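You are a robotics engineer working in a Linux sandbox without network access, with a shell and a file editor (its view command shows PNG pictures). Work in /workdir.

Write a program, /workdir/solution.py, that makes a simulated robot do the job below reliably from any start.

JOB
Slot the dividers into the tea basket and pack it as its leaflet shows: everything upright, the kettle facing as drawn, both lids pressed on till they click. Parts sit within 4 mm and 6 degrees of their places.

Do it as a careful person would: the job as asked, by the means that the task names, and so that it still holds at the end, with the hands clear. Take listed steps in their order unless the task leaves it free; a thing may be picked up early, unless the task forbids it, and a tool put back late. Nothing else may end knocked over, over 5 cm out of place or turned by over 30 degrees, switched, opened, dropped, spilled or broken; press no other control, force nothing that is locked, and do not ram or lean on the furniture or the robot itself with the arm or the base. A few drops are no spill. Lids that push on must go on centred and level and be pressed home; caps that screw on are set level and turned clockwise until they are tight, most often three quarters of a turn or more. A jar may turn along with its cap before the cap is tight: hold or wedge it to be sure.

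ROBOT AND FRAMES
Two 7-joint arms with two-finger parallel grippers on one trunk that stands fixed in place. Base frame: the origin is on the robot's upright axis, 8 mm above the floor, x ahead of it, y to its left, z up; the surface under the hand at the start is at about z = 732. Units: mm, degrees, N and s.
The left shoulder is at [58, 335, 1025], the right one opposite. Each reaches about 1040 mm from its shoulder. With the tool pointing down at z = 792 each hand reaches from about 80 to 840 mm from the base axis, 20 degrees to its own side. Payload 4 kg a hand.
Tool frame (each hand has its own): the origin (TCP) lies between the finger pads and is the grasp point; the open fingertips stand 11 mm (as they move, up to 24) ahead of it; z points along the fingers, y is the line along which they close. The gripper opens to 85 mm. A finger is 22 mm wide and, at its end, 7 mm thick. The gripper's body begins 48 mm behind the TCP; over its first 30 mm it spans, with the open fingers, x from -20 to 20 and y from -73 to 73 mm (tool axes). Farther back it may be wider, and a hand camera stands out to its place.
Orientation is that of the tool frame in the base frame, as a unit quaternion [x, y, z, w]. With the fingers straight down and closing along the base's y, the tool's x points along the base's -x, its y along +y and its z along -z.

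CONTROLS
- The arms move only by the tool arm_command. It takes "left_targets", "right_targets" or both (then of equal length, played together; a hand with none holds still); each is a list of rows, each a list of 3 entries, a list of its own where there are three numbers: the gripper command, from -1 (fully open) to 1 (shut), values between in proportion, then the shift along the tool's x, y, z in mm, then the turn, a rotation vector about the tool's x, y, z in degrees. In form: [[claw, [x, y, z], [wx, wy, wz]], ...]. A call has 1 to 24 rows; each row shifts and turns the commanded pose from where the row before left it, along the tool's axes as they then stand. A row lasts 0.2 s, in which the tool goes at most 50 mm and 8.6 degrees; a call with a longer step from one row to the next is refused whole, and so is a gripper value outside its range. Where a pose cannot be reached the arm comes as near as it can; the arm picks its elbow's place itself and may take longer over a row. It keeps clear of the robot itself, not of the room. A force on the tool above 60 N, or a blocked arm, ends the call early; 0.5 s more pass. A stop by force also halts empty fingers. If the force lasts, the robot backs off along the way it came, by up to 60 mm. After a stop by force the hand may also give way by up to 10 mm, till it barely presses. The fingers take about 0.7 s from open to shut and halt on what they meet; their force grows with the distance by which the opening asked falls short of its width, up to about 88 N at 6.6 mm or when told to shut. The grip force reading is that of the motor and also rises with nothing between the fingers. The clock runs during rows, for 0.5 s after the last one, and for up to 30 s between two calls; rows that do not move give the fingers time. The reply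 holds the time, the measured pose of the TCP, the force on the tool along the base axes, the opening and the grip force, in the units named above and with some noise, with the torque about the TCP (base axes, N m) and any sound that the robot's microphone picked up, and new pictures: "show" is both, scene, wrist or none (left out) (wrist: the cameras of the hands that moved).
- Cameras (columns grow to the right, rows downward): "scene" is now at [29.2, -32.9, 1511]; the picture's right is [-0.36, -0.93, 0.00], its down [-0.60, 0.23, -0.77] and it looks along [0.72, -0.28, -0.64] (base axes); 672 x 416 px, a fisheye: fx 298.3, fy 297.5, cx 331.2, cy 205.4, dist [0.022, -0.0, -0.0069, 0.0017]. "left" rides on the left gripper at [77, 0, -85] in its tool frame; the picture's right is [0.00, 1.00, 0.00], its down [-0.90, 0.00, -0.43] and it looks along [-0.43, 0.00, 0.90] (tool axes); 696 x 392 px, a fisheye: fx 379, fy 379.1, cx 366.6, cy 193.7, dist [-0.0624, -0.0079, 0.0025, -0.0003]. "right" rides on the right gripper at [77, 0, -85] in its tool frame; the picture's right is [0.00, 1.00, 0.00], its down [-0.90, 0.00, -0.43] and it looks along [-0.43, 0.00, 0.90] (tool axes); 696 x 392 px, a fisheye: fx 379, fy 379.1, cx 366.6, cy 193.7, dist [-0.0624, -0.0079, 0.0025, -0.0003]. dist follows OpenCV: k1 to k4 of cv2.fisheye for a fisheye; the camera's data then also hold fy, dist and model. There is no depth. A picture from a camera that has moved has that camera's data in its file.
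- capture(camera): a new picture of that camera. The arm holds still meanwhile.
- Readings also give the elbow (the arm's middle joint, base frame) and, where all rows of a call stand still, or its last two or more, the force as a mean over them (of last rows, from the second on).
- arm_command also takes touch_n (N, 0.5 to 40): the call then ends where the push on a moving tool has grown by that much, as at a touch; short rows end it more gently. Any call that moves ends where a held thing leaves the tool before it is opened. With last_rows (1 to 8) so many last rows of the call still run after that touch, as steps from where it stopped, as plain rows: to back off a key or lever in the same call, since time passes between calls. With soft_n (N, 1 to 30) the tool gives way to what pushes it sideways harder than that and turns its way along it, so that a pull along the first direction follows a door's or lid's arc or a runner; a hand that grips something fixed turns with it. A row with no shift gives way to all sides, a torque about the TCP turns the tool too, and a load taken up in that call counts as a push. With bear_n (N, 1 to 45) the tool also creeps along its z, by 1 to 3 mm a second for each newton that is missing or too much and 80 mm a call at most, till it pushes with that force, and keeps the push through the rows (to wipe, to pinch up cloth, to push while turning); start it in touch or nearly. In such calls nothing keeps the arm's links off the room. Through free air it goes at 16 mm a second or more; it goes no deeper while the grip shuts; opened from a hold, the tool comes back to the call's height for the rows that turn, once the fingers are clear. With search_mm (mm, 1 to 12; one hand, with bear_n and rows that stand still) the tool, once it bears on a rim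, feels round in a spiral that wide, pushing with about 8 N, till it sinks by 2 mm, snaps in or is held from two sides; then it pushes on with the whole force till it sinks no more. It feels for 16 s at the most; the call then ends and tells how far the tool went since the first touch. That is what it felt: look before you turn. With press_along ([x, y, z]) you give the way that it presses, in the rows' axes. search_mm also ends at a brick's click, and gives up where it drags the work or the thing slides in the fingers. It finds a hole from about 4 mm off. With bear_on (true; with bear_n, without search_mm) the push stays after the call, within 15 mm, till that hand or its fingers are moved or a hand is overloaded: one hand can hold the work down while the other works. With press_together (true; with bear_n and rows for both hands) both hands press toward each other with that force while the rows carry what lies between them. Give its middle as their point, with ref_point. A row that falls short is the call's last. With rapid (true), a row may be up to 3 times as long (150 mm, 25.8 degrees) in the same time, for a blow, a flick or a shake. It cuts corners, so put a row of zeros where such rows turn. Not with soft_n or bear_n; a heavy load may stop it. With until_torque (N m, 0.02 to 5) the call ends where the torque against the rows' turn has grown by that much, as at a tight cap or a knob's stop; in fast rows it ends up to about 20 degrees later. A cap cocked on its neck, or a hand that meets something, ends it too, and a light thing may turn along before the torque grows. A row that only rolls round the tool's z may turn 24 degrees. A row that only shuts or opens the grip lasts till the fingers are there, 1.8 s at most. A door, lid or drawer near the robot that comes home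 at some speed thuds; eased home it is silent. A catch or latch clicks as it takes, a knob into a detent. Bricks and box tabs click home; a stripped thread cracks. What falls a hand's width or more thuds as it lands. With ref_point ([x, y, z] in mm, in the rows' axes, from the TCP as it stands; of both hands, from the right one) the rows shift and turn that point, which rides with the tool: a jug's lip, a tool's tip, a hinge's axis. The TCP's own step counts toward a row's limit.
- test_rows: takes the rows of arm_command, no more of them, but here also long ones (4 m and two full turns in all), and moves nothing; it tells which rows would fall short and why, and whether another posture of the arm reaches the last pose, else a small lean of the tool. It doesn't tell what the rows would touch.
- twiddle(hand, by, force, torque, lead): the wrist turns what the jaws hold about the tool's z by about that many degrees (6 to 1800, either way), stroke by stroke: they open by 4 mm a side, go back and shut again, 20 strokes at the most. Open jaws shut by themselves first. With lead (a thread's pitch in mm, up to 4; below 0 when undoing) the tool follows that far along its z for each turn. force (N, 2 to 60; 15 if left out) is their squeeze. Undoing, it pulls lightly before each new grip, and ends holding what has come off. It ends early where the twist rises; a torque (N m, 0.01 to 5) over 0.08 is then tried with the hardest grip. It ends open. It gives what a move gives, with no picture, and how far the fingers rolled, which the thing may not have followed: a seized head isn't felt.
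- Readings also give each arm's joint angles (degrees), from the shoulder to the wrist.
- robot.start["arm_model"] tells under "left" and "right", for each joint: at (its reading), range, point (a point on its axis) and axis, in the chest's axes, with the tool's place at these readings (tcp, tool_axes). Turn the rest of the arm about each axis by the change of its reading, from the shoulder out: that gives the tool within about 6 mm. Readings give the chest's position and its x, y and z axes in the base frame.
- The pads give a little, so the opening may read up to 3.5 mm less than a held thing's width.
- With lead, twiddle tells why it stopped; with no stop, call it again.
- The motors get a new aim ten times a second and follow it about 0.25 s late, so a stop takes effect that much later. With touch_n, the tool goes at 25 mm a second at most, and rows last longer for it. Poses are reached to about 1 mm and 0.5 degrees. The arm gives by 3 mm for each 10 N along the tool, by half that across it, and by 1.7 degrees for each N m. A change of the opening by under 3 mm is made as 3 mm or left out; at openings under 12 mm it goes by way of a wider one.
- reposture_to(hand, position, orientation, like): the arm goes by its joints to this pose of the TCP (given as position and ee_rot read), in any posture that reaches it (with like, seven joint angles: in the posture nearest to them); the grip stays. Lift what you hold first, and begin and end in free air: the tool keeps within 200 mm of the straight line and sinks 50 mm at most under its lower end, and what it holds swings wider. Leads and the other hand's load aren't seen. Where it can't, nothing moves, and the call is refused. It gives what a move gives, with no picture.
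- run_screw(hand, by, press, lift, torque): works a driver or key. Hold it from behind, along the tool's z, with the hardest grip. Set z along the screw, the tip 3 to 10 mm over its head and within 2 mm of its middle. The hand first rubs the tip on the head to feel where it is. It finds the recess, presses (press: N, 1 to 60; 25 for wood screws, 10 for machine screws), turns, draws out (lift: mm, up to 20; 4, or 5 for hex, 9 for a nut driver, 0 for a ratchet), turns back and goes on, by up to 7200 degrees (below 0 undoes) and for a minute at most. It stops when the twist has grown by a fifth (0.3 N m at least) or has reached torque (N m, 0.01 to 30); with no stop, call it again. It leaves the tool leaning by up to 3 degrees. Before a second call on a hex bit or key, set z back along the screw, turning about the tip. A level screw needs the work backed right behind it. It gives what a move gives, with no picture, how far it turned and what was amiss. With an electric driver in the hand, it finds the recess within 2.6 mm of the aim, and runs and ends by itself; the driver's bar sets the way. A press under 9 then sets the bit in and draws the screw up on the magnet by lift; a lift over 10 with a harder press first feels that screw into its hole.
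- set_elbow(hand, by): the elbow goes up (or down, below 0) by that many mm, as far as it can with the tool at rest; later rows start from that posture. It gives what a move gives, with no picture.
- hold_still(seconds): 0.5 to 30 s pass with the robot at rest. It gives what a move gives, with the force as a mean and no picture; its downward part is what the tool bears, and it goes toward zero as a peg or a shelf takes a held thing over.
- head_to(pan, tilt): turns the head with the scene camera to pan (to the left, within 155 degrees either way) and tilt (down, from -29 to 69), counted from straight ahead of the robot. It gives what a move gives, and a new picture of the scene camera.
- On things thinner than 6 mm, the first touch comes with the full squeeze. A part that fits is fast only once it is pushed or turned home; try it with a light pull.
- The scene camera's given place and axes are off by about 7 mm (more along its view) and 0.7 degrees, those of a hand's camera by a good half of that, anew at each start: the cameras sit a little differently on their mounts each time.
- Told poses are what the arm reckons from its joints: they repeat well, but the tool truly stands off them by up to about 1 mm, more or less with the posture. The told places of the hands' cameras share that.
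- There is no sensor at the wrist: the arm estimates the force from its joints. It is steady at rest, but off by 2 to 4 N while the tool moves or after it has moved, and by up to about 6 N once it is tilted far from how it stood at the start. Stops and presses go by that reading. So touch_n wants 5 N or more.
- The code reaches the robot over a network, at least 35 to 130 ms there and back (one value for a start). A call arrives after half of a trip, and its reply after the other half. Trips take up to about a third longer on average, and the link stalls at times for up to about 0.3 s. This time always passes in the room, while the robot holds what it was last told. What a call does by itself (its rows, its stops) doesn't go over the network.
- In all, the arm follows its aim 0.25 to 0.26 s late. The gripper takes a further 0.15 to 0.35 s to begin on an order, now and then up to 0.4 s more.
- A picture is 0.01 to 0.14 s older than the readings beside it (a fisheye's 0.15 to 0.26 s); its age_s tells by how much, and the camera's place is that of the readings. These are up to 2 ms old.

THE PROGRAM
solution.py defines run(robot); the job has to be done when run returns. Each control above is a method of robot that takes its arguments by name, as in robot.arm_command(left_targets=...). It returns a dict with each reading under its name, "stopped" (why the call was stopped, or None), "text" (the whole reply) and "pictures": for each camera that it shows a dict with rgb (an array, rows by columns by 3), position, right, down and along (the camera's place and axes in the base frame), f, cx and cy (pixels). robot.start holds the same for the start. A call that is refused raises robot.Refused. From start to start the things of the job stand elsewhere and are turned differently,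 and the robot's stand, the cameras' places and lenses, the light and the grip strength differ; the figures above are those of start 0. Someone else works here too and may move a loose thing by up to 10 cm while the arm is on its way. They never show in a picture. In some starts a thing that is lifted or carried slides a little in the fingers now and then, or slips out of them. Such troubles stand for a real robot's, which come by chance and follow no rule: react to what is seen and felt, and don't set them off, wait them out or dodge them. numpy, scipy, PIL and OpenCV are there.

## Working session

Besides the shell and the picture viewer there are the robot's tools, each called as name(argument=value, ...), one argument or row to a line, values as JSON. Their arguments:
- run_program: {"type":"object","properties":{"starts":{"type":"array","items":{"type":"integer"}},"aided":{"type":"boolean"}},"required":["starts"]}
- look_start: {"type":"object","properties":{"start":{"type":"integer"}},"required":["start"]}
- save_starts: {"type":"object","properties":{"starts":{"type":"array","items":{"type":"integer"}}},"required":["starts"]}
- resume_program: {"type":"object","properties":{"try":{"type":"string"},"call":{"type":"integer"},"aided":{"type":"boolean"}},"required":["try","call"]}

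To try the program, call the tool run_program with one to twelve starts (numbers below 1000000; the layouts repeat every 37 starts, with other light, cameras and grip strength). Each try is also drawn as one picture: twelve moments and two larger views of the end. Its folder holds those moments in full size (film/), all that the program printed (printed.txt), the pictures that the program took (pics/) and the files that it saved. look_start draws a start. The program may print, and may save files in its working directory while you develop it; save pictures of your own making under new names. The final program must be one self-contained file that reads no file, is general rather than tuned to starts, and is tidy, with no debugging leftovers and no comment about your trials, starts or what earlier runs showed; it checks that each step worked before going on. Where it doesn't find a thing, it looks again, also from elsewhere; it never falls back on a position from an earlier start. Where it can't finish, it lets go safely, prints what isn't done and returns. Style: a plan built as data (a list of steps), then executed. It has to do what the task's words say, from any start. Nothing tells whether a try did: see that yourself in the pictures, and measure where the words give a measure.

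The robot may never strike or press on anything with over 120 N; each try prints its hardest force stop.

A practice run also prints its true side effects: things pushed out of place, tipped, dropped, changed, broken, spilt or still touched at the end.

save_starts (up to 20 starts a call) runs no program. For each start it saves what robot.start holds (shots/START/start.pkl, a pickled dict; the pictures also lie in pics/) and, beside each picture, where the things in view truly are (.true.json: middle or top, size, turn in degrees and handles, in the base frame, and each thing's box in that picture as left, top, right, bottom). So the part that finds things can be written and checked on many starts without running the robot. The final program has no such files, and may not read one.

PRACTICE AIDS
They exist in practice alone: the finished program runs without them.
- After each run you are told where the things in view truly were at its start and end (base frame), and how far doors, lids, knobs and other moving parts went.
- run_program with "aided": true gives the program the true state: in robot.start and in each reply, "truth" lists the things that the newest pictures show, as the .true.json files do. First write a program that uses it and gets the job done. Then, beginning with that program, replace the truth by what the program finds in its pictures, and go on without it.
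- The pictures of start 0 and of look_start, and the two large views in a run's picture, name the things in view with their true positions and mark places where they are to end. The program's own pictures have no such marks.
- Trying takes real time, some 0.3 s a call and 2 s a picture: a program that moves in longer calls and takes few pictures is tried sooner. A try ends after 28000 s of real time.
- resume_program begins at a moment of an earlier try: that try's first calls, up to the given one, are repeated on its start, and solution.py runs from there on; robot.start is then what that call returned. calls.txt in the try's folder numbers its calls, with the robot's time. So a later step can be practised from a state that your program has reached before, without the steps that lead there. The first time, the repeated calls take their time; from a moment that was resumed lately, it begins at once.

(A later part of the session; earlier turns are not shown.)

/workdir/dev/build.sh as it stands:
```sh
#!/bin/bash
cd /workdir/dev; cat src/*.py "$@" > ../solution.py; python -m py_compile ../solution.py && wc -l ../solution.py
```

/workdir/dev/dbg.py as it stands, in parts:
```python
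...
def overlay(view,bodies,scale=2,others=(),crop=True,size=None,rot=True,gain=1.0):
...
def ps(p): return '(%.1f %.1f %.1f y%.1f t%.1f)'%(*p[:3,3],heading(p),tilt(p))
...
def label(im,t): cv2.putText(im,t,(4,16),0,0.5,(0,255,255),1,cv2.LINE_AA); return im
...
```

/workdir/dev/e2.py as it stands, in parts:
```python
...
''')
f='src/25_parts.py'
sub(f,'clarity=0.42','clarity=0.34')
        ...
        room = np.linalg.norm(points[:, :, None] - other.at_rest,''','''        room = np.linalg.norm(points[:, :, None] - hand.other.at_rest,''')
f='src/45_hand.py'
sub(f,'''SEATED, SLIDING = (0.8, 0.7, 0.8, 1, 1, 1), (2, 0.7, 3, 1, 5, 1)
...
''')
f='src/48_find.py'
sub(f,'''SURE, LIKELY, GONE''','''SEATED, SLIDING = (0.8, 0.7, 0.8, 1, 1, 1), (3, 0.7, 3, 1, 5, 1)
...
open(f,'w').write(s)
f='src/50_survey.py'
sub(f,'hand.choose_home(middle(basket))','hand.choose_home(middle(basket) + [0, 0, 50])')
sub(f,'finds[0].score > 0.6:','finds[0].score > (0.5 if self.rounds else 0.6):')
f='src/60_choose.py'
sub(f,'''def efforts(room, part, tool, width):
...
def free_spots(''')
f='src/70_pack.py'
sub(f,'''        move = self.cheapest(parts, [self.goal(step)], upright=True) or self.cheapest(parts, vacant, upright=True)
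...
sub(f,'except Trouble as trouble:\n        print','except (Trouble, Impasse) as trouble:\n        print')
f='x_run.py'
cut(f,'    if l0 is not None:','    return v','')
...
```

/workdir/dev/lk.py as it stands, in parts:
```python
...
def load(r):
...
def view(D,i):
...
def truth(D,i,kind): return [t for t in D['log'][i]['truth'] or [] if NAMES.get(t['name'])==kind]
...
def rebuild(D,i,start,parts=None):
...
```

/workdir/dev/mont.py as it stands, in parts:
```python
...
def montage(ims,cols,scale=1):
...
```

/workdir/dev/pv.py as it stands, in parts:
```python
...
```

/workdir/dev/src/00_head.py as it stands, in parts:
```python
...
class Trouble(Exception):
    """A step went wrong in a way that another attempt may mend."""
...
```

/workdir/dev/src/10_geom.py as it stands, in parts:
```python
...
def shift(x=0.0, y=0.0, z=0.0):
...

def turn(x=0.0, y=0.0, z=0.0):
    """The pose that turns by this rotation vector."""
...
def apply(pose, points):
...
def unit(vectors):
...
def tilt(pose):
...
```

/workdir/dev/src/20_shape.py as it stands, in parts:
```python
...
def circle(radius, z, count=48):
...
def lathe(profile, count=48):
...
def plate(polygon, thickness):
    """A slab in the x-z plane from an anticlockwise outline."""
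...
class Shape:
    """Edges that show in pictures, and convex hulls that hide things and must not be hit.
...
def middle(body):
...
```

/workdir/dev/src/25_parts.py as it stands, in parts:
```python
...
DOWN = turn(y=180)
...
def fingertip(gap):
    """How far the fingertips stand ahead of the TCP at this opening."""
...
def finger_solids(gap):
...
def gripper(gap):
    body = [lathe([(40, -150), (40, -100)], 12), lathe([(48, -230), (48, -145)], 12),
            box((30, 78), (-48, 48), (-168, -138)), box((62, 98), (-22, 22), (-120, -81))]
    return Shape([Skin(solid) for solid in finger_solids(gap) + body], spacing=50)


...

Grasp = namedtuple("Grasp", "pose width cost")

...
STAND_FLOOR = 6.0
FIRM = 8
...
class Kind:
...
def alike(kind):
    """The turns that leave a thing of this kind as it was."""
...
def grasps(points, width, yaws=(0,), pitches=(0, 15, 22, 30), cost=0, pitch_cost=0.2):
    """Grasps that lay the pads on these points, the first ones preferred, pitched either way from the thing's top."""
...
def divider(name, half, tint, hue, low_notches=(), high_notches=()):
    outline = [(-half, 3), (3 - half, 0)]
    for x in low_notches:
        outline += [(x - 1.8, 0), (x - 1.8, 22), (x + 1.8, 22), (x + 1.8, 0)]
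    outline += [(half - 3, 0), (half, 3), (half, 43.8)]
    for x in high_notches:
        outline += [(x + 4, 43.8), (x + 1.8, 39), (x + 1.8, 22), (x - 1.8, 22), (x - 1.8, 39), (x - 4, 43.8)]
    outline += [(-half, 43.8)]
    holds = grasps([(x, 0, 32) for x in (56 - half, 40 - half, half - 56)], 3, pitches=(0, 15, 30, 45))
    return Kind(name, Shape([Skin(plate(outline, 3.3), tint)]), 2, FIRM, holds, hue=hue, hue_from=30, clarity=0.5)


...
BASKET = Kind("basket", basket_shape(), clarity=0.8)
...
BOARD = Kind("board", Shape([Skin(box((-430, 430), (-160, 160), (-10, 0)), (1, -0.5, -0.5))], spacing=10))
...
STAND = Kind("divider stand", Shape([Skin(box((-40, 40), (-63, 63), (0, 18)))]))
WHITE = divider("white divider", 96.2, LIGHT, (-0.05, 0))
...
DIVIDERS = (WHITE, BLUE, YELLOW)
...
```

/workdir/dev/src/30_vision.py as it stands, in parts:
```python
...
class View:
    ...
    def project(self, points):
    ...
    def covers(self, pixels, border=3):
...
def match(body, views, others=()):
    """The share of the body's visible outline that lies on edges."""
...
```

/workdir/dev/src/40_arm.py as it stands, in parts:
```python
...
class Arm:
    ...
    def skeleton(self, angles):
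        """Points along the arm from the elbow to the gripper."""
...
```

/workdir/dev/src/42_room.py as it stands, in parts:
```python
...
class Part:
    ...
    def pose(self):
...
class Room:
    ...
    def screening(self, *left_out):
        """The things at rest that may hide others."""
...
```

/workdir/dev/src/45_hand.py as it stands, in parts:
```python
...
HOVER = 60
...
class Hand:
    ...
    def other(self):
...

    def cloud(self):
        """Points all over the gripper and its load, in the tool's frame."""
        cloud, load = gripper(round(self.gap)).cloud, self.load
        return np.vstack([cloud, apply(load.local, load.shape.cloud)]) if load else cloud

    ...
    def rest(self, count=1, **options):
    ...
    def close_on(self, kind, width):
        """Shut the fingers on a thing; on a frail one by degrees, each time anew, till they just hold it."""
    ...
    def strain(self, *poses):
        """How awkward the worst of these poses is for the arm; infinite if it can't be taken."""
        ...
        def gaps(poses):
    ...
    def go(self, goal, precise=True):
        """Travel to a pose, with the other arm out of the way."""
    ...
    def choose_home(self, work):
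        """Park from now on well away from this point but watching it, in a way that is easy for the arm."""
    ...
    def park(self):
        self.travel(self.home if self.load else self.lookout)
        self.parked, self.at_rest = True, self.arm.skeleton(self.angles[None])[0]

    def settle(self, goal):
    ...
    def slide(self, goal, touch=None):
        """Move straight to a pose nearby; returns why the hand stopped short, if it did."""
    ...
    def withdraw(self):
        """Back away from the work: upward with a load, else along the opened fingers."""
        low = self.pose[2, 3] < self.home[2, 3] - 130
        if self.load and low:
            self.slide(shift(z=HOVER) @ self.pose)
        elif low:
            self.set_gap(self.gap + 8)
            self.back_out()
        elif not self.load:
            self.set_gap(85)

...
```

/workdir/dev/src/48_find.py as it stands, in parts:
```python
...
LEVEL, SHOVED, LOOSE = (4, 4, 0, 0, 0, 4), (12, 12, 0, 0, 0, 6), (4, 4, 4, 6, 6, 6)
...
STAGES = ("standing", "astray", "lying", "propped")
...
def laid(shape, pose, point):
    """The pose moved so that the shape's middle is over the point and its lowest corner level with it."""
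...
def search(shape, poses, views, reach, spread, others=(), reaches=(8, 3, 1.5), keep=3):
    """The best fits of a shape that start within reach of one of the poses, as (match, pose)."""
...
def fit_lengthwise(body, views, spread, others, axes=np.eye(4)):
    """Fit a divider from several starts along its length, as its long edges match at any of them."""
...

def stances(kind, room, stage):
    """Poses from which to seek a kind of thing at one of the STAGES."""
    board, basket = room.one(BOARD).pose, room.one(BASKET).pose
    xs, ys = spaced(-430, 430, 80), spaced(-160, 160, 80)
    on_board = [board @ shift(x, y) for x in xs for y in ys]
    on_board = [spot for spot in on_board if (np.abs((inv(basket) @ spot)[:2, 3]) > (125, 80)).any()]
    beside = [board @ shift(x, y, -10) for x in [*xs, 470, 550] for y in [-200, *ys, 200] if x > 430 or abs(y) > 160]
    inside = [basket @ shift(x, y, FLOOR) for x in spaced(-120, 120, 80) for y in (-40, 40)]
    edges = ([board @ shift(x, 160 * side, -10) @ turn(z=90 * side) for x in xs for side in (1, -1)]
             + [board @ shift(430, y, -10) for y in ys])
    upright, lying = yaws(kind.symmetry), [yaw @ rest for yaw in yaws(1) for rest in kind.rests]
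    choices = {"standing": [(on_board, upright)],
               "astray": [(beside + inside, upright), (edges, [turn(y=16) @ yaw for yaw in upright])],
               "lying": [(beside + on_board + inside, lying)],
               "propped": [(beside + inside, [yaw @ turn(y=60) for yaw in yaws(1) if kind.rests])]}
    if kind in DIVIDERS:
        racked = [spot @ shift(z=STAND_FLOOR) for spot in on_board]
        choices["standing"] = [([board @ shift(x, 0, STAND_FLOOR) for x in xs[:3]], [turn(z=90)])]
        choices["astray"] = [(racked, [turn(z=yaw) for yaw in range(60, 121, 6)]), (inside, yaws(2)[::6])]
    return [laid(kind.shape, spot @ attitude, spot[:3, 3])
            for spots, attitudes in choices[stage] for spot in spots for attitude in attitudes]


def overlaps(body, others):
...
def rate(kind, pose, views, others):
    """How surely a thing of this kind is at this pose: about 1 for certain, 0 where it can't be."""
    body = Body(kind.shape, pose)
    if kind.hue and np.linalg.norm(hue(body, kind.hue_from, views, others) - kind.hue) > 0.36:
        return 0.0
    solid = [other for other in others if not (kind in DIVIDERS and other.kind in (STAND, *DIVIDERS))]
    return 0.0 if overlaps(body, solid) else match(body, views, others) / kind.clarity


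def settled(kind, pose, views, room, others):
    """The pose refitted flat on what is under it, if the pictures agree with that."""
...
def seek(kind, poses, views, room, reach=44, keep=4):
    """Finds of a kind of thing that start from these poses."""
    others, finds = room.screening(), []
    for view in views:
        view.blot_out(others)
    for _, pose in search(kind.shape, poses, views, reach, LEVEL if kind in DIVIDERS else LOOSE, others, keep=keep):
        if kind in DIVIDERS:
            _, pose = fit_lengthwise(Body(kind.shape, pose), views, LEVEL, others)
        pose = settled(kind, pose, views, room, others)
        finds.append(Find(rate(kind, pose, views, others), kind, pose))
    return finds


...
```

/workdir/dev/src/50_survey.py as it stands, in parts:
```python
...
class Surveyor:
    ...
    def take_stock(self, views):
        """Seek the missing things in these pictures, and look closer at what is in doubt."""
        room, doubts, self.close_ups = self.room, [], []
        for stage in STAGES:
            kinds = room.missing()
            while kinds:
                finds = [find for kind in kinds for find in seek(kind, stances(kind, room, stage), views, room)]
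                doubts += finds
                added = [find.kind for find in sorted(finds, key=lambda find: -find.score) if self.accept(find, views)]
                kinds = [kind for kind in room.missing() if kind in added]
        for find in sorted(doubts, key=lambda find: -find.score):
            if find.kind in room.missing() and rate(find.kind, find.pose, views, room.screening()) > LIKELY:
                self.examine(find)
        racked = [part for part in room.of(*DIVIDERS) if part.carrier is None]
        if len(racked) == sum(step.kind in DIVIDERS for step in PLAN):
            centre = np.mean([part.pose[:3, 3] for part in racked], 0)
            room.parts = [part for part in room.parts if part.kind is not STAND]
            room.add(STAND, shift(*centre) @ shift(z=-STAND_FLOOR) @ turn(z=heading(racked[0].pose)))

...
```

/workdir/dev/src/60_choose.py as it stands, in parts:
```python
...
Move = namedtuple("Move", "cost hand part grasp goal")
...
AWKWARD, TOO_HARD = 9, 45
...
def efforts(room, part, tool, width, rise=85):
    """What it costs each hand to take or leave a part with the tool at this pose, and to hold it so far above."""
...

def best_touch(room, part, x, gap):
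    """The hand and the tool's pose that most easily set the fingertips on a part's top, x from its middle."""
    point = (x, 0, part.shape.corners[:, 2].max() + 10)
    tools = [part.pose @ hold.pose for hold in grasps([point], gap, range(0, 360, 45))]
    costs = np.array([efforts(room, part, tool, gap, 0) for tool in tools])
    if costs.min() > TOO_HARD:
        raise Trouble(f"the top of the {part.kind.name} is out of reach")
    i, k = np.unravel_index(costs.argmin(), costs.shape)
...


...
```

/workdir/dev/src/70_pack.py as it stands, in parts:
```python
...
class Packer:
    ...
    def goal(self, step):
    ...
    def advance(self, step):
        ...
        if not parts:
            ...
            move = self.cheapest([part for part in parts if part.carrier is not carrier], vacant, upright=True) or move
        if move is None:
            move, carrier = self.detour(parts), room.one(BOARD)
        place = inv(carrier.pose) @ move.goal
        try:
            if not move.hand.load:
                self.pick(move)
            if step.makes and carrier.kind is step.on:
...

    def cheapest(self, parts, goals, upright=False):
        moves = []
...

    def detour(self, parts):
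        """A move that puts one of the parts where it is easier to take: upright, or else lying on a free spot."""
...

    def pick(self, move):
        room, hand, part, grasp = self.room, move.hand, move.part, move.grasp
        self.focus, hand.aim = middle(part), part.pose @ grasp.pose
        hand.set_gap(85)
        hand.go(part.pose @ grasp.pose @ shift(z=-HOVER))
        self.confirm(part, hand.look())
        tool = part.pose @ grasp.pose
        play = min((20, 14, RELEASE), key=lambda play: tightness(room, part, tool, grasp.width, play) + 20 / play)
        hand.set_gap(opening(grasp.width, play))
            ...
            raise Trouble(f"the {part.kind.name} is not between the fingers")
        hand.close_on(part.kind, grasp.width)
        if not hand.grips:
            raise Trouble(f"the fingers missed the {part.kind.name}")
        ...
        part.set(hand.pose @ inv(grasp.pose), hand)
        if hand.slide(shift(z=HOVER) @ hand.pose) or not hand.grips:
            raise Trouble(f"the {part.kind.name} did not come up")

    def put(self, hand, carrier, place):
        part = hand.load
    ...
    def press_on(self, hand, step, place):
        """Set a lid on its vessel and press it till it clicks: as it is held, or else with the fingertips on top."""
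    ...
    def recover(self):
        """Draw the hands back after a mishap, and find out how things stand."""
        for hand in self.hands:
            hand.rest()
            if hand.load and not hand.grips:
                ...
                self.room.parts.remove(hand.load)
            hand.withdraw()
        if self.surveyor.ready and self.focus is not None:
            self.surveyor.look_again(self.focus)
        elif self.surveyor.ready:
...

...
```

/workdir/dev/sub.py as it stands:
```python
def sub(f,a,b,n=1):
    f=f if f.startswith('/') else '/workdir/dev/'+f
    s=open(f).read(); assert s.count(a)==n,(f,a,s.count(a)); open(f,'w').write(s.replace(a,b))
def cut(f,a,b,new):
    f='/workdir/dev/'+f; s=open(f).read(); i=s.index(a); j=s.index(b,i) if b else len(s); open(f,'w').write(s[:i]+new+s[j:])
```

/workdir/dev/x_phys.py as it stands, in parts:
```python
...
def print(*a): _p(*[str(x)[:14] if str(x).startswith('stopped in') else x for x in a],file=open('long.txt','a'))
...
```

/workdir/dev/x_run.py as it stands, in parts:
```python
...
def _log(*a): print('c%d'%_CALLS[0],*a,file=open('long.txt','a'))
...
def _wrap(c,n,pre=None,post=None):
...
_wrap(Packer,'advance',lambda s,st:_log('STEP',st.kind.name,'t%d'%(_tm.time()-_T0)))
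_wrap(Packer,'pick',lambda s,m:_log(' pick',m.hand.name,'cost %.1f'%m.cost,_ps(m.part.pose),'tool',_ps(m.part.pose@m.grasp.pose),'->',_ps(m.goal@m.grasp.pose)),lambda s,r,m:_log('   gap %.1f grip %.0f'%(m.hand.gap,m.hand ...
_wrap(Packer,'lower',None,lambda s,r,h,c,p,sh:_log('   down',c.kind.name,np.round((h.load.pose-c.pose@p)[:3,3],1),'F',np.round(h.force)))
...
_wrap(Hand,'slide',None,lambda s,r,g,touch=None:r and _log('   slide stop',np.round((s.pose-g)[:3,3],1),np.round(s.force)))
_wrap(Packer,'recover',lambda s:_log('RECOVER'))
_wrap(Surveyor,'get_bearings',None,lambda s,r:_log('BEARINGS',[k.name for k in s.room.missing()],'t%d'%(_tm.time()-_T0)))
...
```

View /workdir/v/a.png

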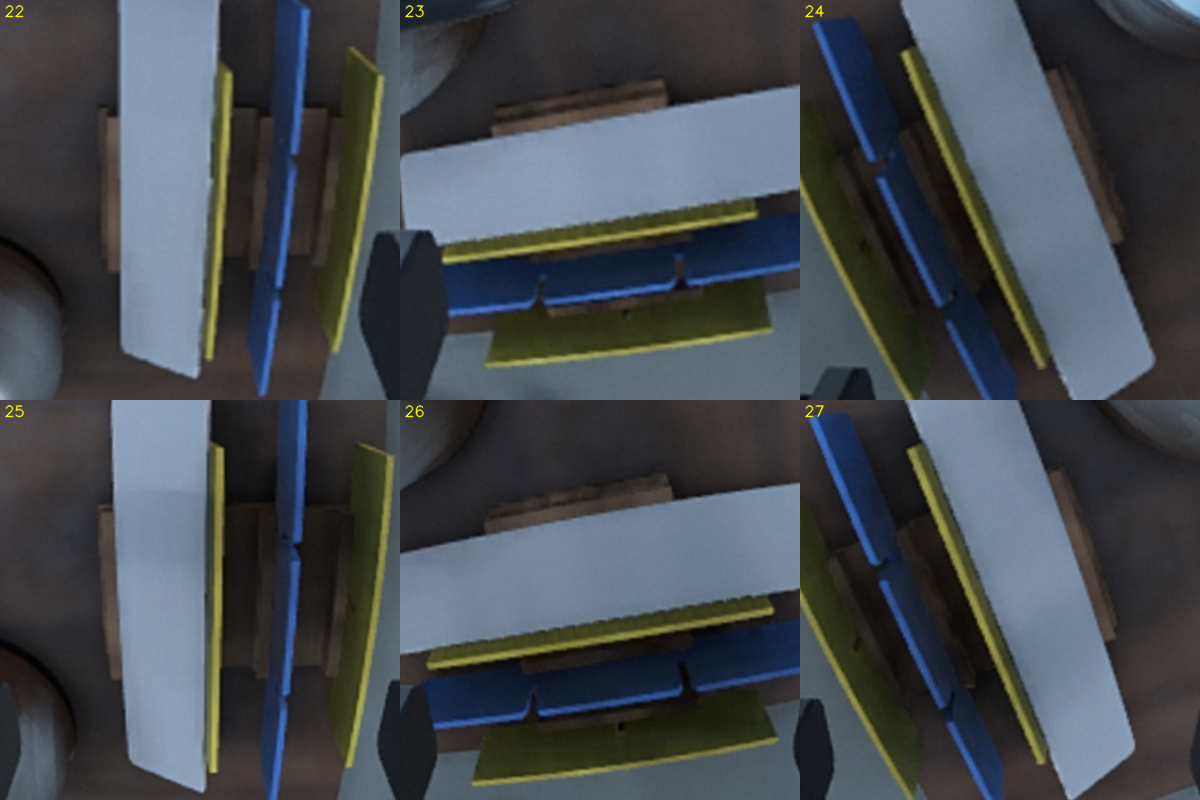

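```bash
cd /workdir/dev; awk '/STEP sugar/{p=1} /STEP pink/{p=0} p' ../runs/023_start67/long.txt | grep -v "seek\|refit [^s]" | cut -c1-170 | head -40; awk '/STEP sugar/{p=1} /STEP pink/{p=0} p' ../runs/023_start40/long.txt | grep -v "seek\|refit [^s]" | cut -c1-170 | head -12
```

```text
c348 STEP sugar tub t939
c348  pick right cost 3.0 (315.2 -230.6 763.4 y156.3 t87.7) tool (286.7 -218.1 776.0 y-23.7 t165.7) -> (607.0 -342.7 786.0 y-83.8 t165.7)
c355    refit sugar tub [61] True m0.65 d0.3/0.1 
c366    gap 48.0 grip 19
c372    load 63 m0.56 gap 48.0 grip 19
c380    down board [-0.5 -0.4  0. ] F [ 0.  1. -1.]
c385    refit sugar tub [66] True m0.68 d1.1/1.0 (390.7 99.0 22.2 y179.0 t87.7)
c385 STEP sugar tub t985
c385  pick right cost 6.6 (609.4 -374.1 773.4 y95.1 t87.7) tool (605.8 -334.0 784.5 y-84.9 t147.3) -> (502.1 -346.5 791.8 y126.2 t125.0)
c391    refit sugar tub [67] True m0.73 d0.6/0.1 (390.2 99.3 22.2 y179.1 t87.7)
c395    slide stop [0.2 5.1 9.1] [-0. -1.  1.]
c395 TROUBLE pick something is in the way at the sugar tub
c395 RECOVER
c413    refit sugar tub [68, 69, 70] True m0.72 d1.2/0.0 (391.4 99.3 22.2 y179.1 t87.7)
c413 STEP sugar tub t1026
c413  pick right cost 11.1 (609.8 -374.7 773.4 y95.3 t87.7) tool (605.4 -326.7 784.8 y-84.7 t147.3) -> (488.9 -366.8 799.8 y96.2 t125.0)
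c420    refit sugar tub [71] True m0.70 d0.2/0.0 (391.2 99.3 22.2 y179.1 t87.7)
c424    slide stop [0.9 2.6 7.4] [ 2. -1.  2.]
c424 TROUBLE pick something is in the way at the sugar tub
c424 RECOVER
c441    refit sugar tub [72, 73, 74] True m0.75 d0.2/0.0 (391.3 99.2 22.2 y179.1 t87.7)
c441 STEP sugar tub t1072
c441  pick right cost 15.1 (609.7 -374.7 773.4 y95.2 t87.7) tool (605.3 -326.7 784.8 y-84.8 t147.3) -> (488.9 -366.8 799.8 y96.2 t125.0)
c450    refit sugar tub [75] True m0.70 d0.5/0.1 (391.1 99.6 22.2 y179.2 t87.7)
c454    slide stop [0.2 4.2 8.2] [ 1. -3.  3.]
c454 TROUBLE pick something is in the way at the sugar tub
c454 RECOVER
c476    refit sugar tub [76, 77, 78] True m0.72 d0.4/0.1 (391.4 99.4 22.2 y179.1 t87.7)
c476 STEP sugar tub t1121
c476  pick right cost 19.1 (609.9 -374.7 773.4 y95.3 t87.7) tool (605.4 -326.7 784.8 y-84.7 t147.3) -> (488.9 -366.8 799.8 y96.2 t125.0)
c483    refit sugar tub [79] True m0.74 d0.2/0.1 (391.3 99.5 22.2 y179.0 t87.7)
c487    slide stop [0.3 1.7 7.8] [-0. -2.  4.]
c487 TROUBLE pick something is in the way at the sugar tub
c487 RECOVER
c504    refit sugar tub [80, 81, 82] True m0.74 d0.2/0.2 (391.3 99.3 22.2 y179.3 t87.7)
c504 STEP sugar tub t1162
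c504  pick right cost 22.6 (609.8 -374.6 773.4 y95.4 t87.7) tool (606.0 -334.6 784.5 y-84.6 t147.3) -> (522.0 -344.4 791.8 y126.2 t125.0)
c509    refit sugar tub [83] True m0.73 d0.8/0.2 (390.5 99.4 22.2 y179.1 t87.7)
c520    gap 47.7 grip 19
c529    load 85 m0.26 gap 47.7 grip 19
c333 STEP sugar tub t925
c333  pick right cost 3.8 (362.4 -254.9 754.0 y-40.0 t0.0) tool (362.4 -254.9 822.3 y-40.0 t180.0) -> (531.1 -39.9 826.3 y-8.7 t180.0)
c339    refit sugar tub [59] True m0.63 d0.5/0.1 
c347 TROUBLE pick the sugar tub is not between the fingers
c347 RECOVER
c364    refit sugar tub [61, 62, 63] False m0.01 d0.0/0.0 
c364   add sugar tub (383.3 -344.2 754.0 y-40.9 t0.0)
c364 STEP sugar tub t959
c364  pick right cost 3.7 (383.3 -344.2 754.0 y-40.9 t0.0) tool (383.3 -344.2 822.3 y-40.9 t180.0) -> (530.9 -39.9 826.3 y-8.5 t180.0)
c368    refit sugar tub [64] True m0.67 d0.6/0.1 
c378    gap 48.8 grip 18
c385    load 66 m0.48 gap 48.8 grip 19
```

```bash
cd /workdir/dev; python - <<'E'
from lk import *
M=pickle.load(open('../runs/023_start67/mot.pkl','rb'))[1]
for n,nm,a,r,st,t in M:
    if 393<=n<=396 or 423<=n<=424 or 512<=n<=516: print(n,t,len(a.get('right_targets',[])),r['right_position'],r['right_finger_gap'],r['right_wrist_force'],r['right_joint angles'],(st or '')[:150])
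E
python pv.py 023_start67 67 84 "sugar tub" glass
```

```text
393 544.4 1 [602.7, -301.0, 834.8] 68.5 [2.9, -2.1, 0.2] [49.6, 61.9, 59.4, 81.8, -19.4, 59.0, -83.8] 
394 545.2 1 [603.6, -300.7, 835.6] 68.5 [2.3, -2.9, 0.5] [49.0, 61.6, 59.1, 81.2, -19.5, 59.7, -83.3] 
395 548.9 16 [606.2, -328.3, 793.6] 68.5 [-0.3, -0.6, 0.7] [46.2, 64.6, 56.8, 84.3, -21.3, 52.5, -82.1] stopped in row 16 (right hand): the force on the tool changed by as much as was asked; the commanded pose now lies on the row's line, as far along as 
396 549.7 0 [606.2, -328.2, 793.7] 68.5 [-0.3, -0.6, 0.9] [46.3, 64.6, 56.9, 84.3, -21.3, 52.6, -82.2] 
423 588.7 1 [603.1, -294.5, 835.8] 68.5 [1.6, -2.9, 0.8] [51.4, 64.2, 64.2, 81.1, -24.8, 61.4, -80.4] 
424 592.6 16 [606.3, -323.9, 792.2] 68.5 [1.6, -1.0, 2.5] [47.9, 66.5, 61.0, 84.5, -27.2, 53.9, -78.1] stopped in row 16 (right hand): the force on the tool changed by as much as was asked; the commanded pose now lies on the row's line, as far along as 
512 728.2 1 [603.3, -301.2, 834.9] 68.5 [-0.2, -1.6, -1.5] [49.3, 62.2, 60.0, 81.2, -20.2, 60.0, -83.0] 
513 732.0 16 [605.9, -334.4, 783.3] 68.5 [-0.6, -2.6, 0.7] [45.6, 66.0, 57.0, 84.1, -22.4, 52.3, -81.3] 
514 733.1 1 [606.9, -333.5, 785.0] 68.5 [1.4, -3.6, -0.4] [45.9, 65.7, 57.1, 84.5, -22.4, 51.8, -81.2] 
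515 733.9 1 [605.3, -334.0, 785.0] 68.5 [1.4, -3.2, -1.1] [45.9, 65.8, 57.2, 84.5, -22.4, 52.1, -81.6] 
516 734.7 1 [605.4, -334.0, 784.8] 68.5 [1.5, -3.2, -1.0] [45.9, 65.8, 57.2, 84.4, -22.4, 52.1, -81.6] 
67 c391 right (602.7 -302.6 834.8 y-84.6 t147.1)
    sugar tub [([606.0, -343.0, 775.0], 5.0, 88)] | own [([606.7, -343.9, 774.6], np.float64(95.1), np.float64(87.7))]
    glass [([619.0, -213.0, 794.0], 81.0, 0), ([590.0, -494.0, 766.0], 7.0, 85)] | own [([619.7, -213.1, 793.1], np.float64(-85.3), np.float64(0.0)), ([590.3, -495.1, 765.6], np.float64(-77.0), np.float64(85.0))]
84 c517 right (605.4 -334.0 784.8 y-85.1 t147.3)
    sugar tub [([606.0, -343.0, 775.0], 5.0, 88)] | own [([607.1, -343.6, 774.6], np.float64(95.2), np.float64(87.7))]
    glass [([618.0, -208.0, 794.0], 83.0, 0), ([590.0, -494.0, 766.0], 7.0, 85)] | own [([617.7, -208.4, 793.1], np.float64(-82.5), np.float64(0.0)), ([591.6, -494.7, 765.6], np.float64(-76.9), np.float64(85.0))]
```

View /workdir/v/a.png

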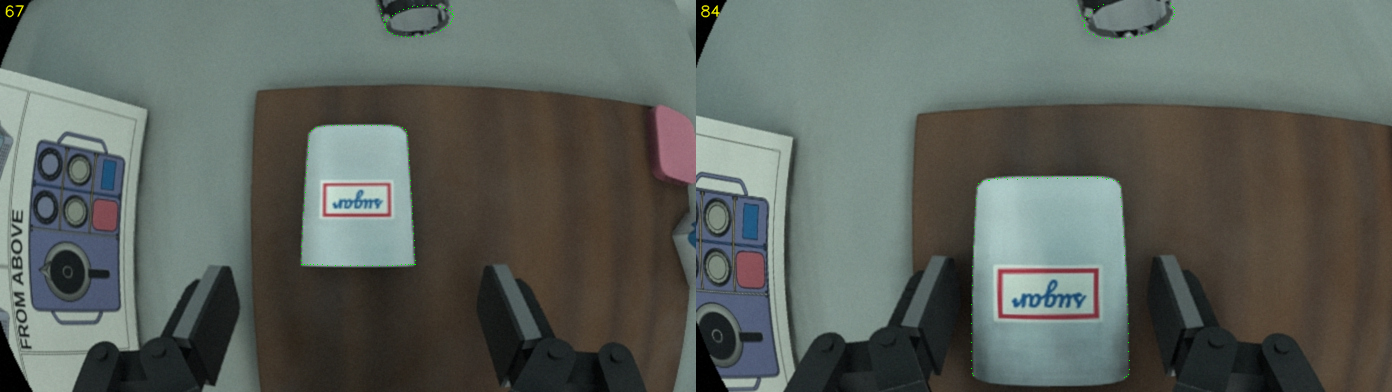

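```bash
cd /workdir/dev; python - <<'E'
from lk import *
D=load('023_start67'); M={m[0]:m for m in pickle.load(open('../runs/023_start67/mot.pkl','rb'))[1]}
for c,i in ((395,68),(424,72),(454,76),(487,80),(513,84)):
    r=M[c][3]; T=shift(*r['right_position']); T[:3,:3]=Rotation.from_quat(r['right_ee_rot']).as_matrix()
    g=[t for t in truth(D,i,'glass') if t['tilt']<20][0]; rim=apply(inv(T),circle(28,42.5,96)+g['centre']); print(c,g['centre'],rim[np.hypot(*rim[:,:2].T).argmin()])
L=D['log']; ims=[]
for i in range(1,len(L)):
    if L[i]['hand']!=L[i-1]['hand'] and L[i]['call']-L[i-1]['call']<=2:
        T=L[i-1]['tool']; v=view(D,i); e=apply(inv(T),v.pose[:3,3]); ok=v.covers(v.project(apply(T,np.array([[0,0,-130.]])))).all()
        if ok: ims.append((i,e))
print([(i,e.round()) for i,e in ims][:20])
out=[]
for i,e in sorted(ims,key=lambda x:-abs(unit(x[1])[1]))[:3]+sorted(ims,key=lambda x:unit(x[1])[0])[:1]:
    v=view(D,i); b=Body(Shape(gripper(round(L[i-1]['gap'])).skins,spacing=3),L[i-1]['tool']); out.append(label(overlay(v,[b],size=560,gain=1.5),str(i)))
cv2.imwrite('/workdir/v/a.png',montage(out,2,1))
E
```

```text
395 [620.0, -213.0, 794.0] [-50.6  -15.04 -82.98]
424 [619.0, -212.0, 794.0] [-48.19 -13.84 -81.72]
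454 [618.0, -211.0, 794.0] [-47.56 -13.08 -80.92]
487 [618.0, -208.0, 794.0] [-52.08 -14.78 -83.9 ]
513 [618.0, -208.0, 794.0] [-53.77 -15.29 -97.67]
[(23, array([ 248., -384., -283.])), (29, array([-328.,  313., -283.])), (35, array([-343., -320., -284.])), (37, array([-343., -319., -312.])), (40, array([-340., -319., -287.])), (46, array([-343., -256., -284.])), (52, array([ 504.,  -35., -276.])), (58, array([ 576.,  -34., -267.])), (64, array([-875.,  107., -126.])), (86, array([ 135.,  382., -776.])), (92, array([  33., -503., -270.])), (98, array([  40., -502., -292.])), (104, array([ 577.,   30., -247.])), (110, array([-103., -501., -250.])), (116, array([-672., -477., -282.])), (122, array([ 358.,  -22., -815.])), (128, array([ 337., -478., -246.])), (134, array([-307.,  424., -340.])), (140, array([ 155.,  367., -215.]))]
```

View /workdir/v/a.png

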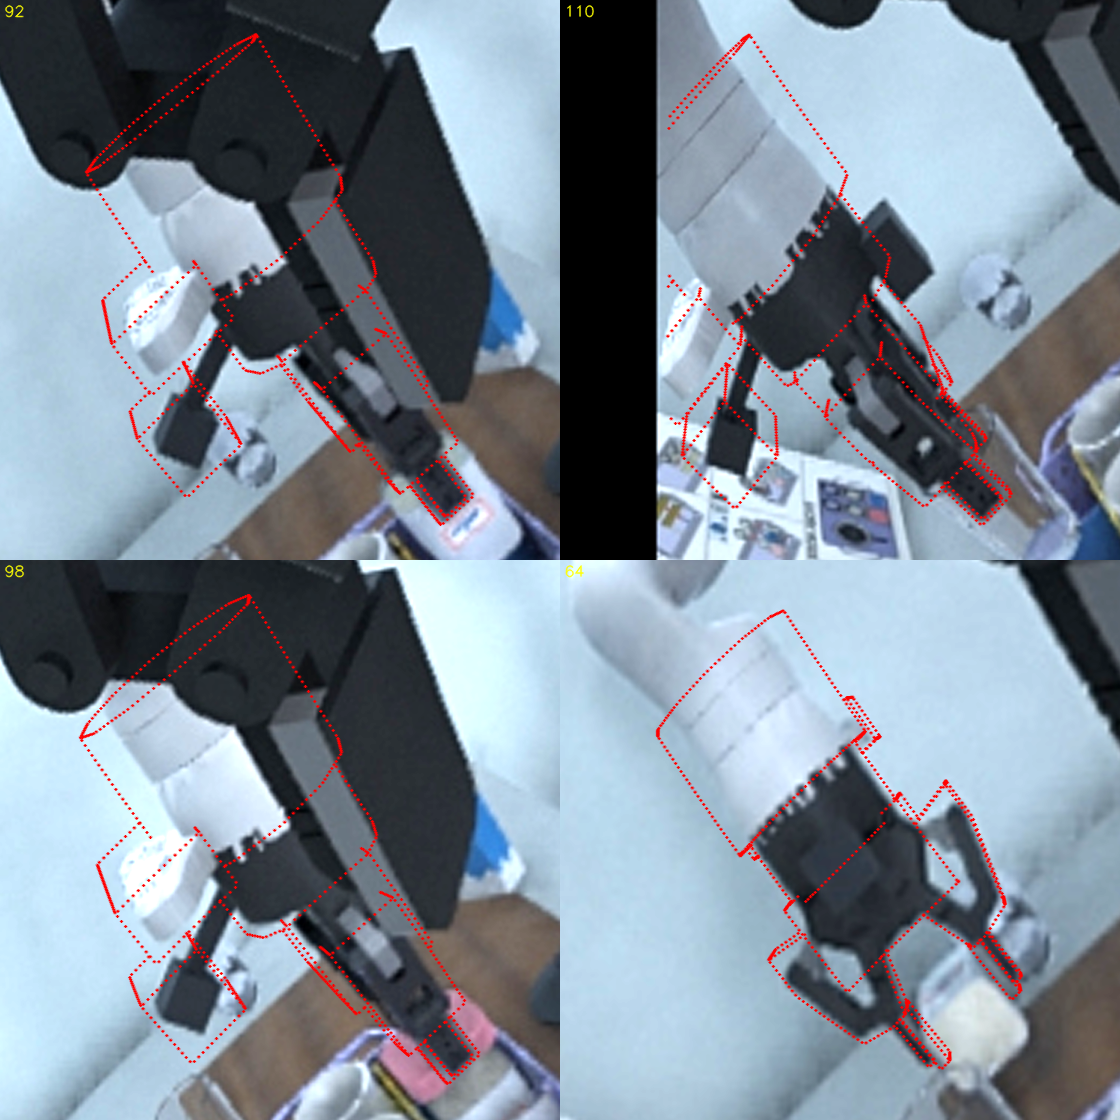

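```bash
cd /workdir/dev; python - <<'E'
from sub import *
sub('src/25_parts.py','''    body = [lathe([(40, -150), (40, -100)], 12), lathe([(48, -230), (48, -145)], 12),
            box((30, 78), (-48, 48), (-168, -138)), box((62, 98), (-22, 22), (-120, -81))]
    return Shape([Skin(solid) for solid in finger_solids(gap) + body], spacing=50)''','''    body = [lathe([(40, -150), (40, -100), (30, -82)], 12), lathe([(48, -230), (48, -145)], 12)]
    cameras = [box((30, 78), (-48, 48), (-168, -138)), box((62, 98), (-22, 22), (-120, -81)),
               box((-54, -30), (-18, 18), (-130, -80))]
    return Shape([Skin(solid) for solid in finger_solids(gap) + body + cameras], spacing=50)''')
sub('src/25_parts.py','''Grasp = namedtuple("Grasp", "pose width cost")''','''# sink is how much deeper than the pose the fingertips go, unless they touch something.
Grasp = namedtuple("Grasp", "pose width cost sink", defaults=[0])''')
sub('src/25_parts.py','''    return Kind(name, Shape([Skin(plate(outline, 3.3), tint)]), 2, FIRM, holds, hue=hue, hue_from=30, clarity=0.5)''','''    pinches = grasps([(x, -21.9, 11) for x in (35, -35, half - 12, 12 - half)], 44, (0, 180), (0,))
    return Kind(name, Shape([Skin(plate(outline, 3.3), tint)]), 2, FIRM, holds,
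                [pinch._replace(pose=turn(x=-90) @ pinch.pose, sink=10) for pinch in pinches], [turn(x=90)],
                hue, hue_from=30, clarity=0.5)''')
cut('src/48_find.py','''    if kind in DIVIDERS:
        racked''','''    return [laid(kind.shape, spot @ attitude''','''    if kind in DIVIDERS:
        fine = [turn(z=yaw) for yaw in range(0, 360, 6)]
        choices = {"standing": [([board @ shift(x, 0, STAND_FLOOR) for x in xs[:3]], [turn(z=90)])],
                   "astray": [(lifted(on_board, STAND_FLOOR), fine[10:21]), (inside, fine[:16:15])],
                   "lying": [(lifted(beside + on_board, 0, 16) + lifted(inside, 0, 24, 48),
                              [yaw @ turn(x=90) for yaw in fine[:30]])],
                   "propped": [(lifted(on_board + inside, 6), [yaw @ turn(x=40) for yaw in fine])]}
''')
sub('src/48_find.py','''def stances(''','''def lifted(spots, *lifts):
    return [spot @ shift(z=lift) for spot in spots for lift in lifts]


def stances(''')
sub('src/48_find.py','for x in [*xs, 470, 550] for y in [-200, *ys, 200] if x > 430 or abs(y) > 160]','for x in [-470, *xs, 470, 550] for y in [-200, *ys, 200]\n              if abs(x) > 430 or abs(y) > 160]')
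sub('src/48_find.py','''    for _, pose in search(kind.shape, poses, views, reach, LEVEL if kind in DIVIDERS else LOOSE, others, keep=keep):
        if kind in DIVIDERS:
            _, pose = fit_lengthwise(Body(kind.shape, pose), views, LEVEL, others)
        pose = settled(kind, pose, views, room, others)
''','''    spread = LEVEL if kind in DIVIDERS and tilt(poses[0]) < 1 else LOOSE
    for _, pose in search(kind.shape, poses, views, reach, spread, others, keep=keep):
        if kind in DIVIDERS:
            _, pose = fit_lengthwise(Body(kind.shape, pose), views, spread, others)
        pose = settled(kind, pose, views, room, others)
        if kind in DIVIDERS and tilt(pose) > 35:
            turned = pose @ shift(*2 * kind.shape.middle) @ turn(y=180)
            pose = max(pose, turned, key=lambda pose: match(Body(kind.shape, pose), views, others))
''')
sub('src/50_survey.py','if part.carrier is None]\n        if len(racked)','if part.carrier is None and tilt(part.pose) < 1]\n        if len(racked)')
sub('src/60_choose.py','''def best_touch(''','''def best_handover(room, part):
    """The move that lifts a fallen divider by its edges, and the one that takes it from there by its faces."""
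    def spun(holds):
        return [hold._replace(pose=spin @ hold.pose) for hold in holds for spin in alike(part.kind)]

    if part.carrier in room.hands:
        lifts = [(0, part.carrier, part.carrier.grasp)]
    else:
        lifts = [(cost + hold.cost, hand, hold) for hold in spun(part.kind.side_grasps) for cost, hand
                 in zip(efforts(room, part, part.pose @ hold.pose, hold.width, HOVER), room.hands) if cost < TOO_HARD]
    pairs = []
    for (cost, hand, hold), x in itertools.product(lifts, (480, 560)):
        tools = [shift(x, 0, 960) @ turn(x=-45 * hand.side) @ turn(z=yaw) @ DOWN for yaw in (0, 180)]
        offered = min((tool @ inv(hold.pose) for tool in tools), key=tilt)
        give = Move(cost + hand.strain(offered @ hold.pose), hand, part, hold, offered)
        pairs += [(give, Move(top.cost + hand.other.strain(offered @ top.pose), hand.other, part, top, offered))
                  for top in spun(part.kind.top_grasps) if top.cost < 3 and abs((top.pose - hold.pose)[0, 3]) > 60]
    pairs = [pair for pair in pairs if pair[0].cost + pair[1].cost < TOO_HARD]
    if not pairs:
        raise Trouble(f"there is no way to lift the {part.kind.name}")
    return min(pairs, key=lambda pair: pair[0].cost + pair[1].cost)


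def best_touch(''')
sub('src/70_pack.py','''        if move is None:
            move, carrier = self.detour(parts), room.one(BOARD)''','''        if move is None and step.kind in DIVIDERS and parts[0].fallen:
            return self.hand_over(parts[0])
        if move is None:
            move, carrier = self.detour(parts), room.one(BOARD)''')
cut('src/70_pack.py','''        try:
            if not move.hand.load:''','''    def cheapest''','''        with move.hand.noting_setbacks():
            self.pick(move)
            if step.makes and carrier.kind is step.on:
                self.press_on(move.hand, step, place)
            else:
                self.put(move.hand, carrier, place)

    def hand_over(self, part):
        """Bring a fallen divider upright into a hand."""
        self.focus = middle(part)
        give, take = best_handover(self.room, part)
        with give.hand.noting_setbacks():
            self.pick(give)
            give.hand.go(give.goal @ inv(part.local))
        give.hand.stay()
        self.grip(take)
        take.hand.stay()
        give.hand.withdraw()
        give.hand.park()
        take.hand.park()

''')
sub('src/70_pack.py','''    def pick(self, move):
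        room,''','''    def pick(self, move):
        if not move.hand.load:
            self.grip(move)
            if move.hand.slide(shift(z=HOVER) @ move.hand.pose) or not move.hand.grips:
                raise Trouble(f"the {move.part.kind.name} did not come up")

    def grip(self, move):
        room,''')
sub('src/70_pack.py','''        hand.close_on(part.kind, grasp.width)
''','''        if grasp.sink:
            hand.slide(tool @ shift(z=grasp.sink), touch=6)
            hand.slide(hand.pose @ shift(z=fingertip(hand.gap) - fingertip(grasp.width) + 0.5))
            grasp = grasp._replace(pose=grasp.pose @ shift(z=(inv(tool) @ hand.pose)[2, 3]))
        hand.close_on(part.kind, grasp.width)
''')
sub('src/70_pack.py','''        if hand.slide(shift(z=HOVER) @ hand.pose) or not hand.grips:
            raise Trouble(f"the {part.kind.name} did not come up")

    def put''','''
    def put''')
sub('src/70_pack.py','''            hand.withdraw()
        if self.surveyor.ready and''','''            hand.withdraw()
            hand.parked &= not hand.load
        if self.surveyor.ready and''')
sub('src/70_pack.py','''        for hand in self.hands:
            hand.rest()''','''        for hand in sorted(self.hands, key=lambda hand: bool(hand.load)):
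            hand.rest()''')
sub('src/45_hand.py','''        self.parked, self.at_rest = True, self.arm.skeleton(self.angles[None])[0]
''','''        self.stay()

    def stay(self):
        """Let the other arm work around this one as it stands."""
        self.parked, self.at_rest = True, self.arm.skeleton(self.angles[None])[0]
''')
sub('src/45_hand.py','self.home[2, 3] - 130','self.home[2, 3] - 90')
sub('x_run.py',"_wrap(Packer,'pick',","_wrap(Packer,'grip',")
sub('x_run.py',"_wrap(Packer,'recover',","_wrap(Packer,'hand_over',lambda s,p:(_log('HANDOVER'),_SHORT.append('c%d handover'%_CALLS[0])))\n_wrap(Packer,'recover',")
E
cat > t.py <<'E'
from lk import *
D=load('023_start54'); room,h=rebuild(D,25,54); V=[view(D,i) for i in (22,23,24)]; print([p.kind.name for p in room.of(*DIVIDERS,STAND)])
for x in room.hands: x.choose_home(middle(room.one(BASKET))+[0,0,50]); print(ps(x.lookout))
best=[]
for st in STAGES:
    t0=time.time(); F=seek(WHITE,stances(WHITE,room,st),V,room); best+=F; print(st,round(time.time()-t0),[('%.2f'%f.score,middle(Body(WHITE.shape,f.pose)).round().tolist(),round(tilt(f.pose))) for f in F])
f=max(best,key=lambda f:f.score); p=room.add(WHITE,f.pose); O=room.screening(p)
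print(match(p,V,O),match(Body(p.shape,p.pose@shift(*2*p.shape.middle)@turn(y=180)),V,O))
for hold in WHITE.side_grasps:
  for s in alike(WHITE):
    t=p.pose@s@hold.pose
    if tilt(t)>100: print(ps(t),efforts(room,p,t,44),[(q.kind.name,int(x)) for q,x in zip(room.parts,room.gaps(apply(t,gripper(52).cloud),[p])) if x<5])
for m in best_handover(room,p): print(m.cost,m.hand.name,ps(m.goal@m.grasp.pose))
E
python t.py
```

```text
['blue divider', 'yellow divider', 'yellow divider', 'divider stand']
(385.0 425.1 1091.3 y51.2 t157.4)
(399.8 -288.0 1077.7 y-31.4 t151.6)
standing 1 [('0.53', [444.0, 418.0, 784.0], 0), ('0.29', [453.0, 386.0, 784.0], 0), ('0.00', [514.0, 308.0, 784.0], 0)]
astray 2 [('0.53', [444.0, 418.0, 784.0], 0), ('0.29', [448.0, 386.0, 784.0], 0), ('0.27', [466.0, 389.0, 784.0], 0), ('0.29', [442.0, 422.0, 784.0], 0)]
lying 6 [('1.59', [447.0, 403.0, 784.0], 59), ('0.72', [274.0, 377.0, 762.0], 113), ('0.65', [272.0, 391.0, 762.0], 114), ('0.57', [322.0, 101.0, 758.0], 97)]
propped 4 [('1.59', [447.0, 403.0, 784.0], 59), ('0.60', [330.0, 92.0, 779.0], 42), ('0.00', [314.0, 176.0, 777.0], 46), ('0.42', [356.0, 121.0, 778.0], 144)]
0.7953700921804698 0.7552057272607745
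(414.7 385.3 804.4 y10.1 t149.0) [np.float64(inf), np.float64(inf)] [('kettle', -8), ('yellow divider', 0), ('divider stand', 0)]
(414.7 385.3 804.4 y-169.9 t149.0) [np.float64(inf), np.float64(inf)] [('kettle', 3), ('yellow divider', 0), ('divider stand', 0)]
(483.6 397.6 804.3 y10.1 t149.0) [np.float64(inf), np.float64(inf)] [('kettle', -20), ('yellow divider', 0), ('divider stand', -2)]
(483.6 397.6 804.3 y-169.9 t149.0) [np.float64(inf), np.float64(inf)] [('kettle', -21), ('yellow divider', 0), ('divider stand', -2)]
(366.3 376.7 804.4 y10.1 t149.0) [np.float64(2.3019025108404425), np.float64(inf)] []
(366.3 376.7 804.4 y-169.9 t149.0) [np.float64(2.1385363800368027), np.float64(inf)] []
(532.1 406.3 804.2 y10.1 t149.0) [np.float64(inf), np.float64(inf)] [('kettle', -45), ('yellow divider', 0)]
(532.1 406.3 804.2 y-169.9 t149.0) [np.float64(inf), np.float64(inf)] [('kettle', -45), ('yellow divider', 0)]
4.424875084337791 left (560.0 -0.0 960.0 y-0.0 t135.0)
0.8918942721110972 right (435.6 -33.6 960.9 y180.0 t135.0)
```

```bash
cd /workdir/dev; python - <<'E'
from sub import *
sub('src/48_find.py','''    return 0.0 if overlaps(body, solid) else match(body, views, others) / kind.clarity''','''    clarity = 0.8 if kind in DIVIDERS and tilt(pose) > 35 else kind.clarity
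    return 0.0 if overlaps(body, solid) else match(body, views, others) / clarity''')
sub('src/45_hand.py','''    def cloud(self):''','''    @contextlib.contextmanager
    def noting_setbacks(self):
        try:
            yield
        except Trouble:
            self.setbacks.append(self.aim)
            raise

    def cloud(self):''')
E
./build.sh x_run.py
```

```text
2071 ../solution.py
```

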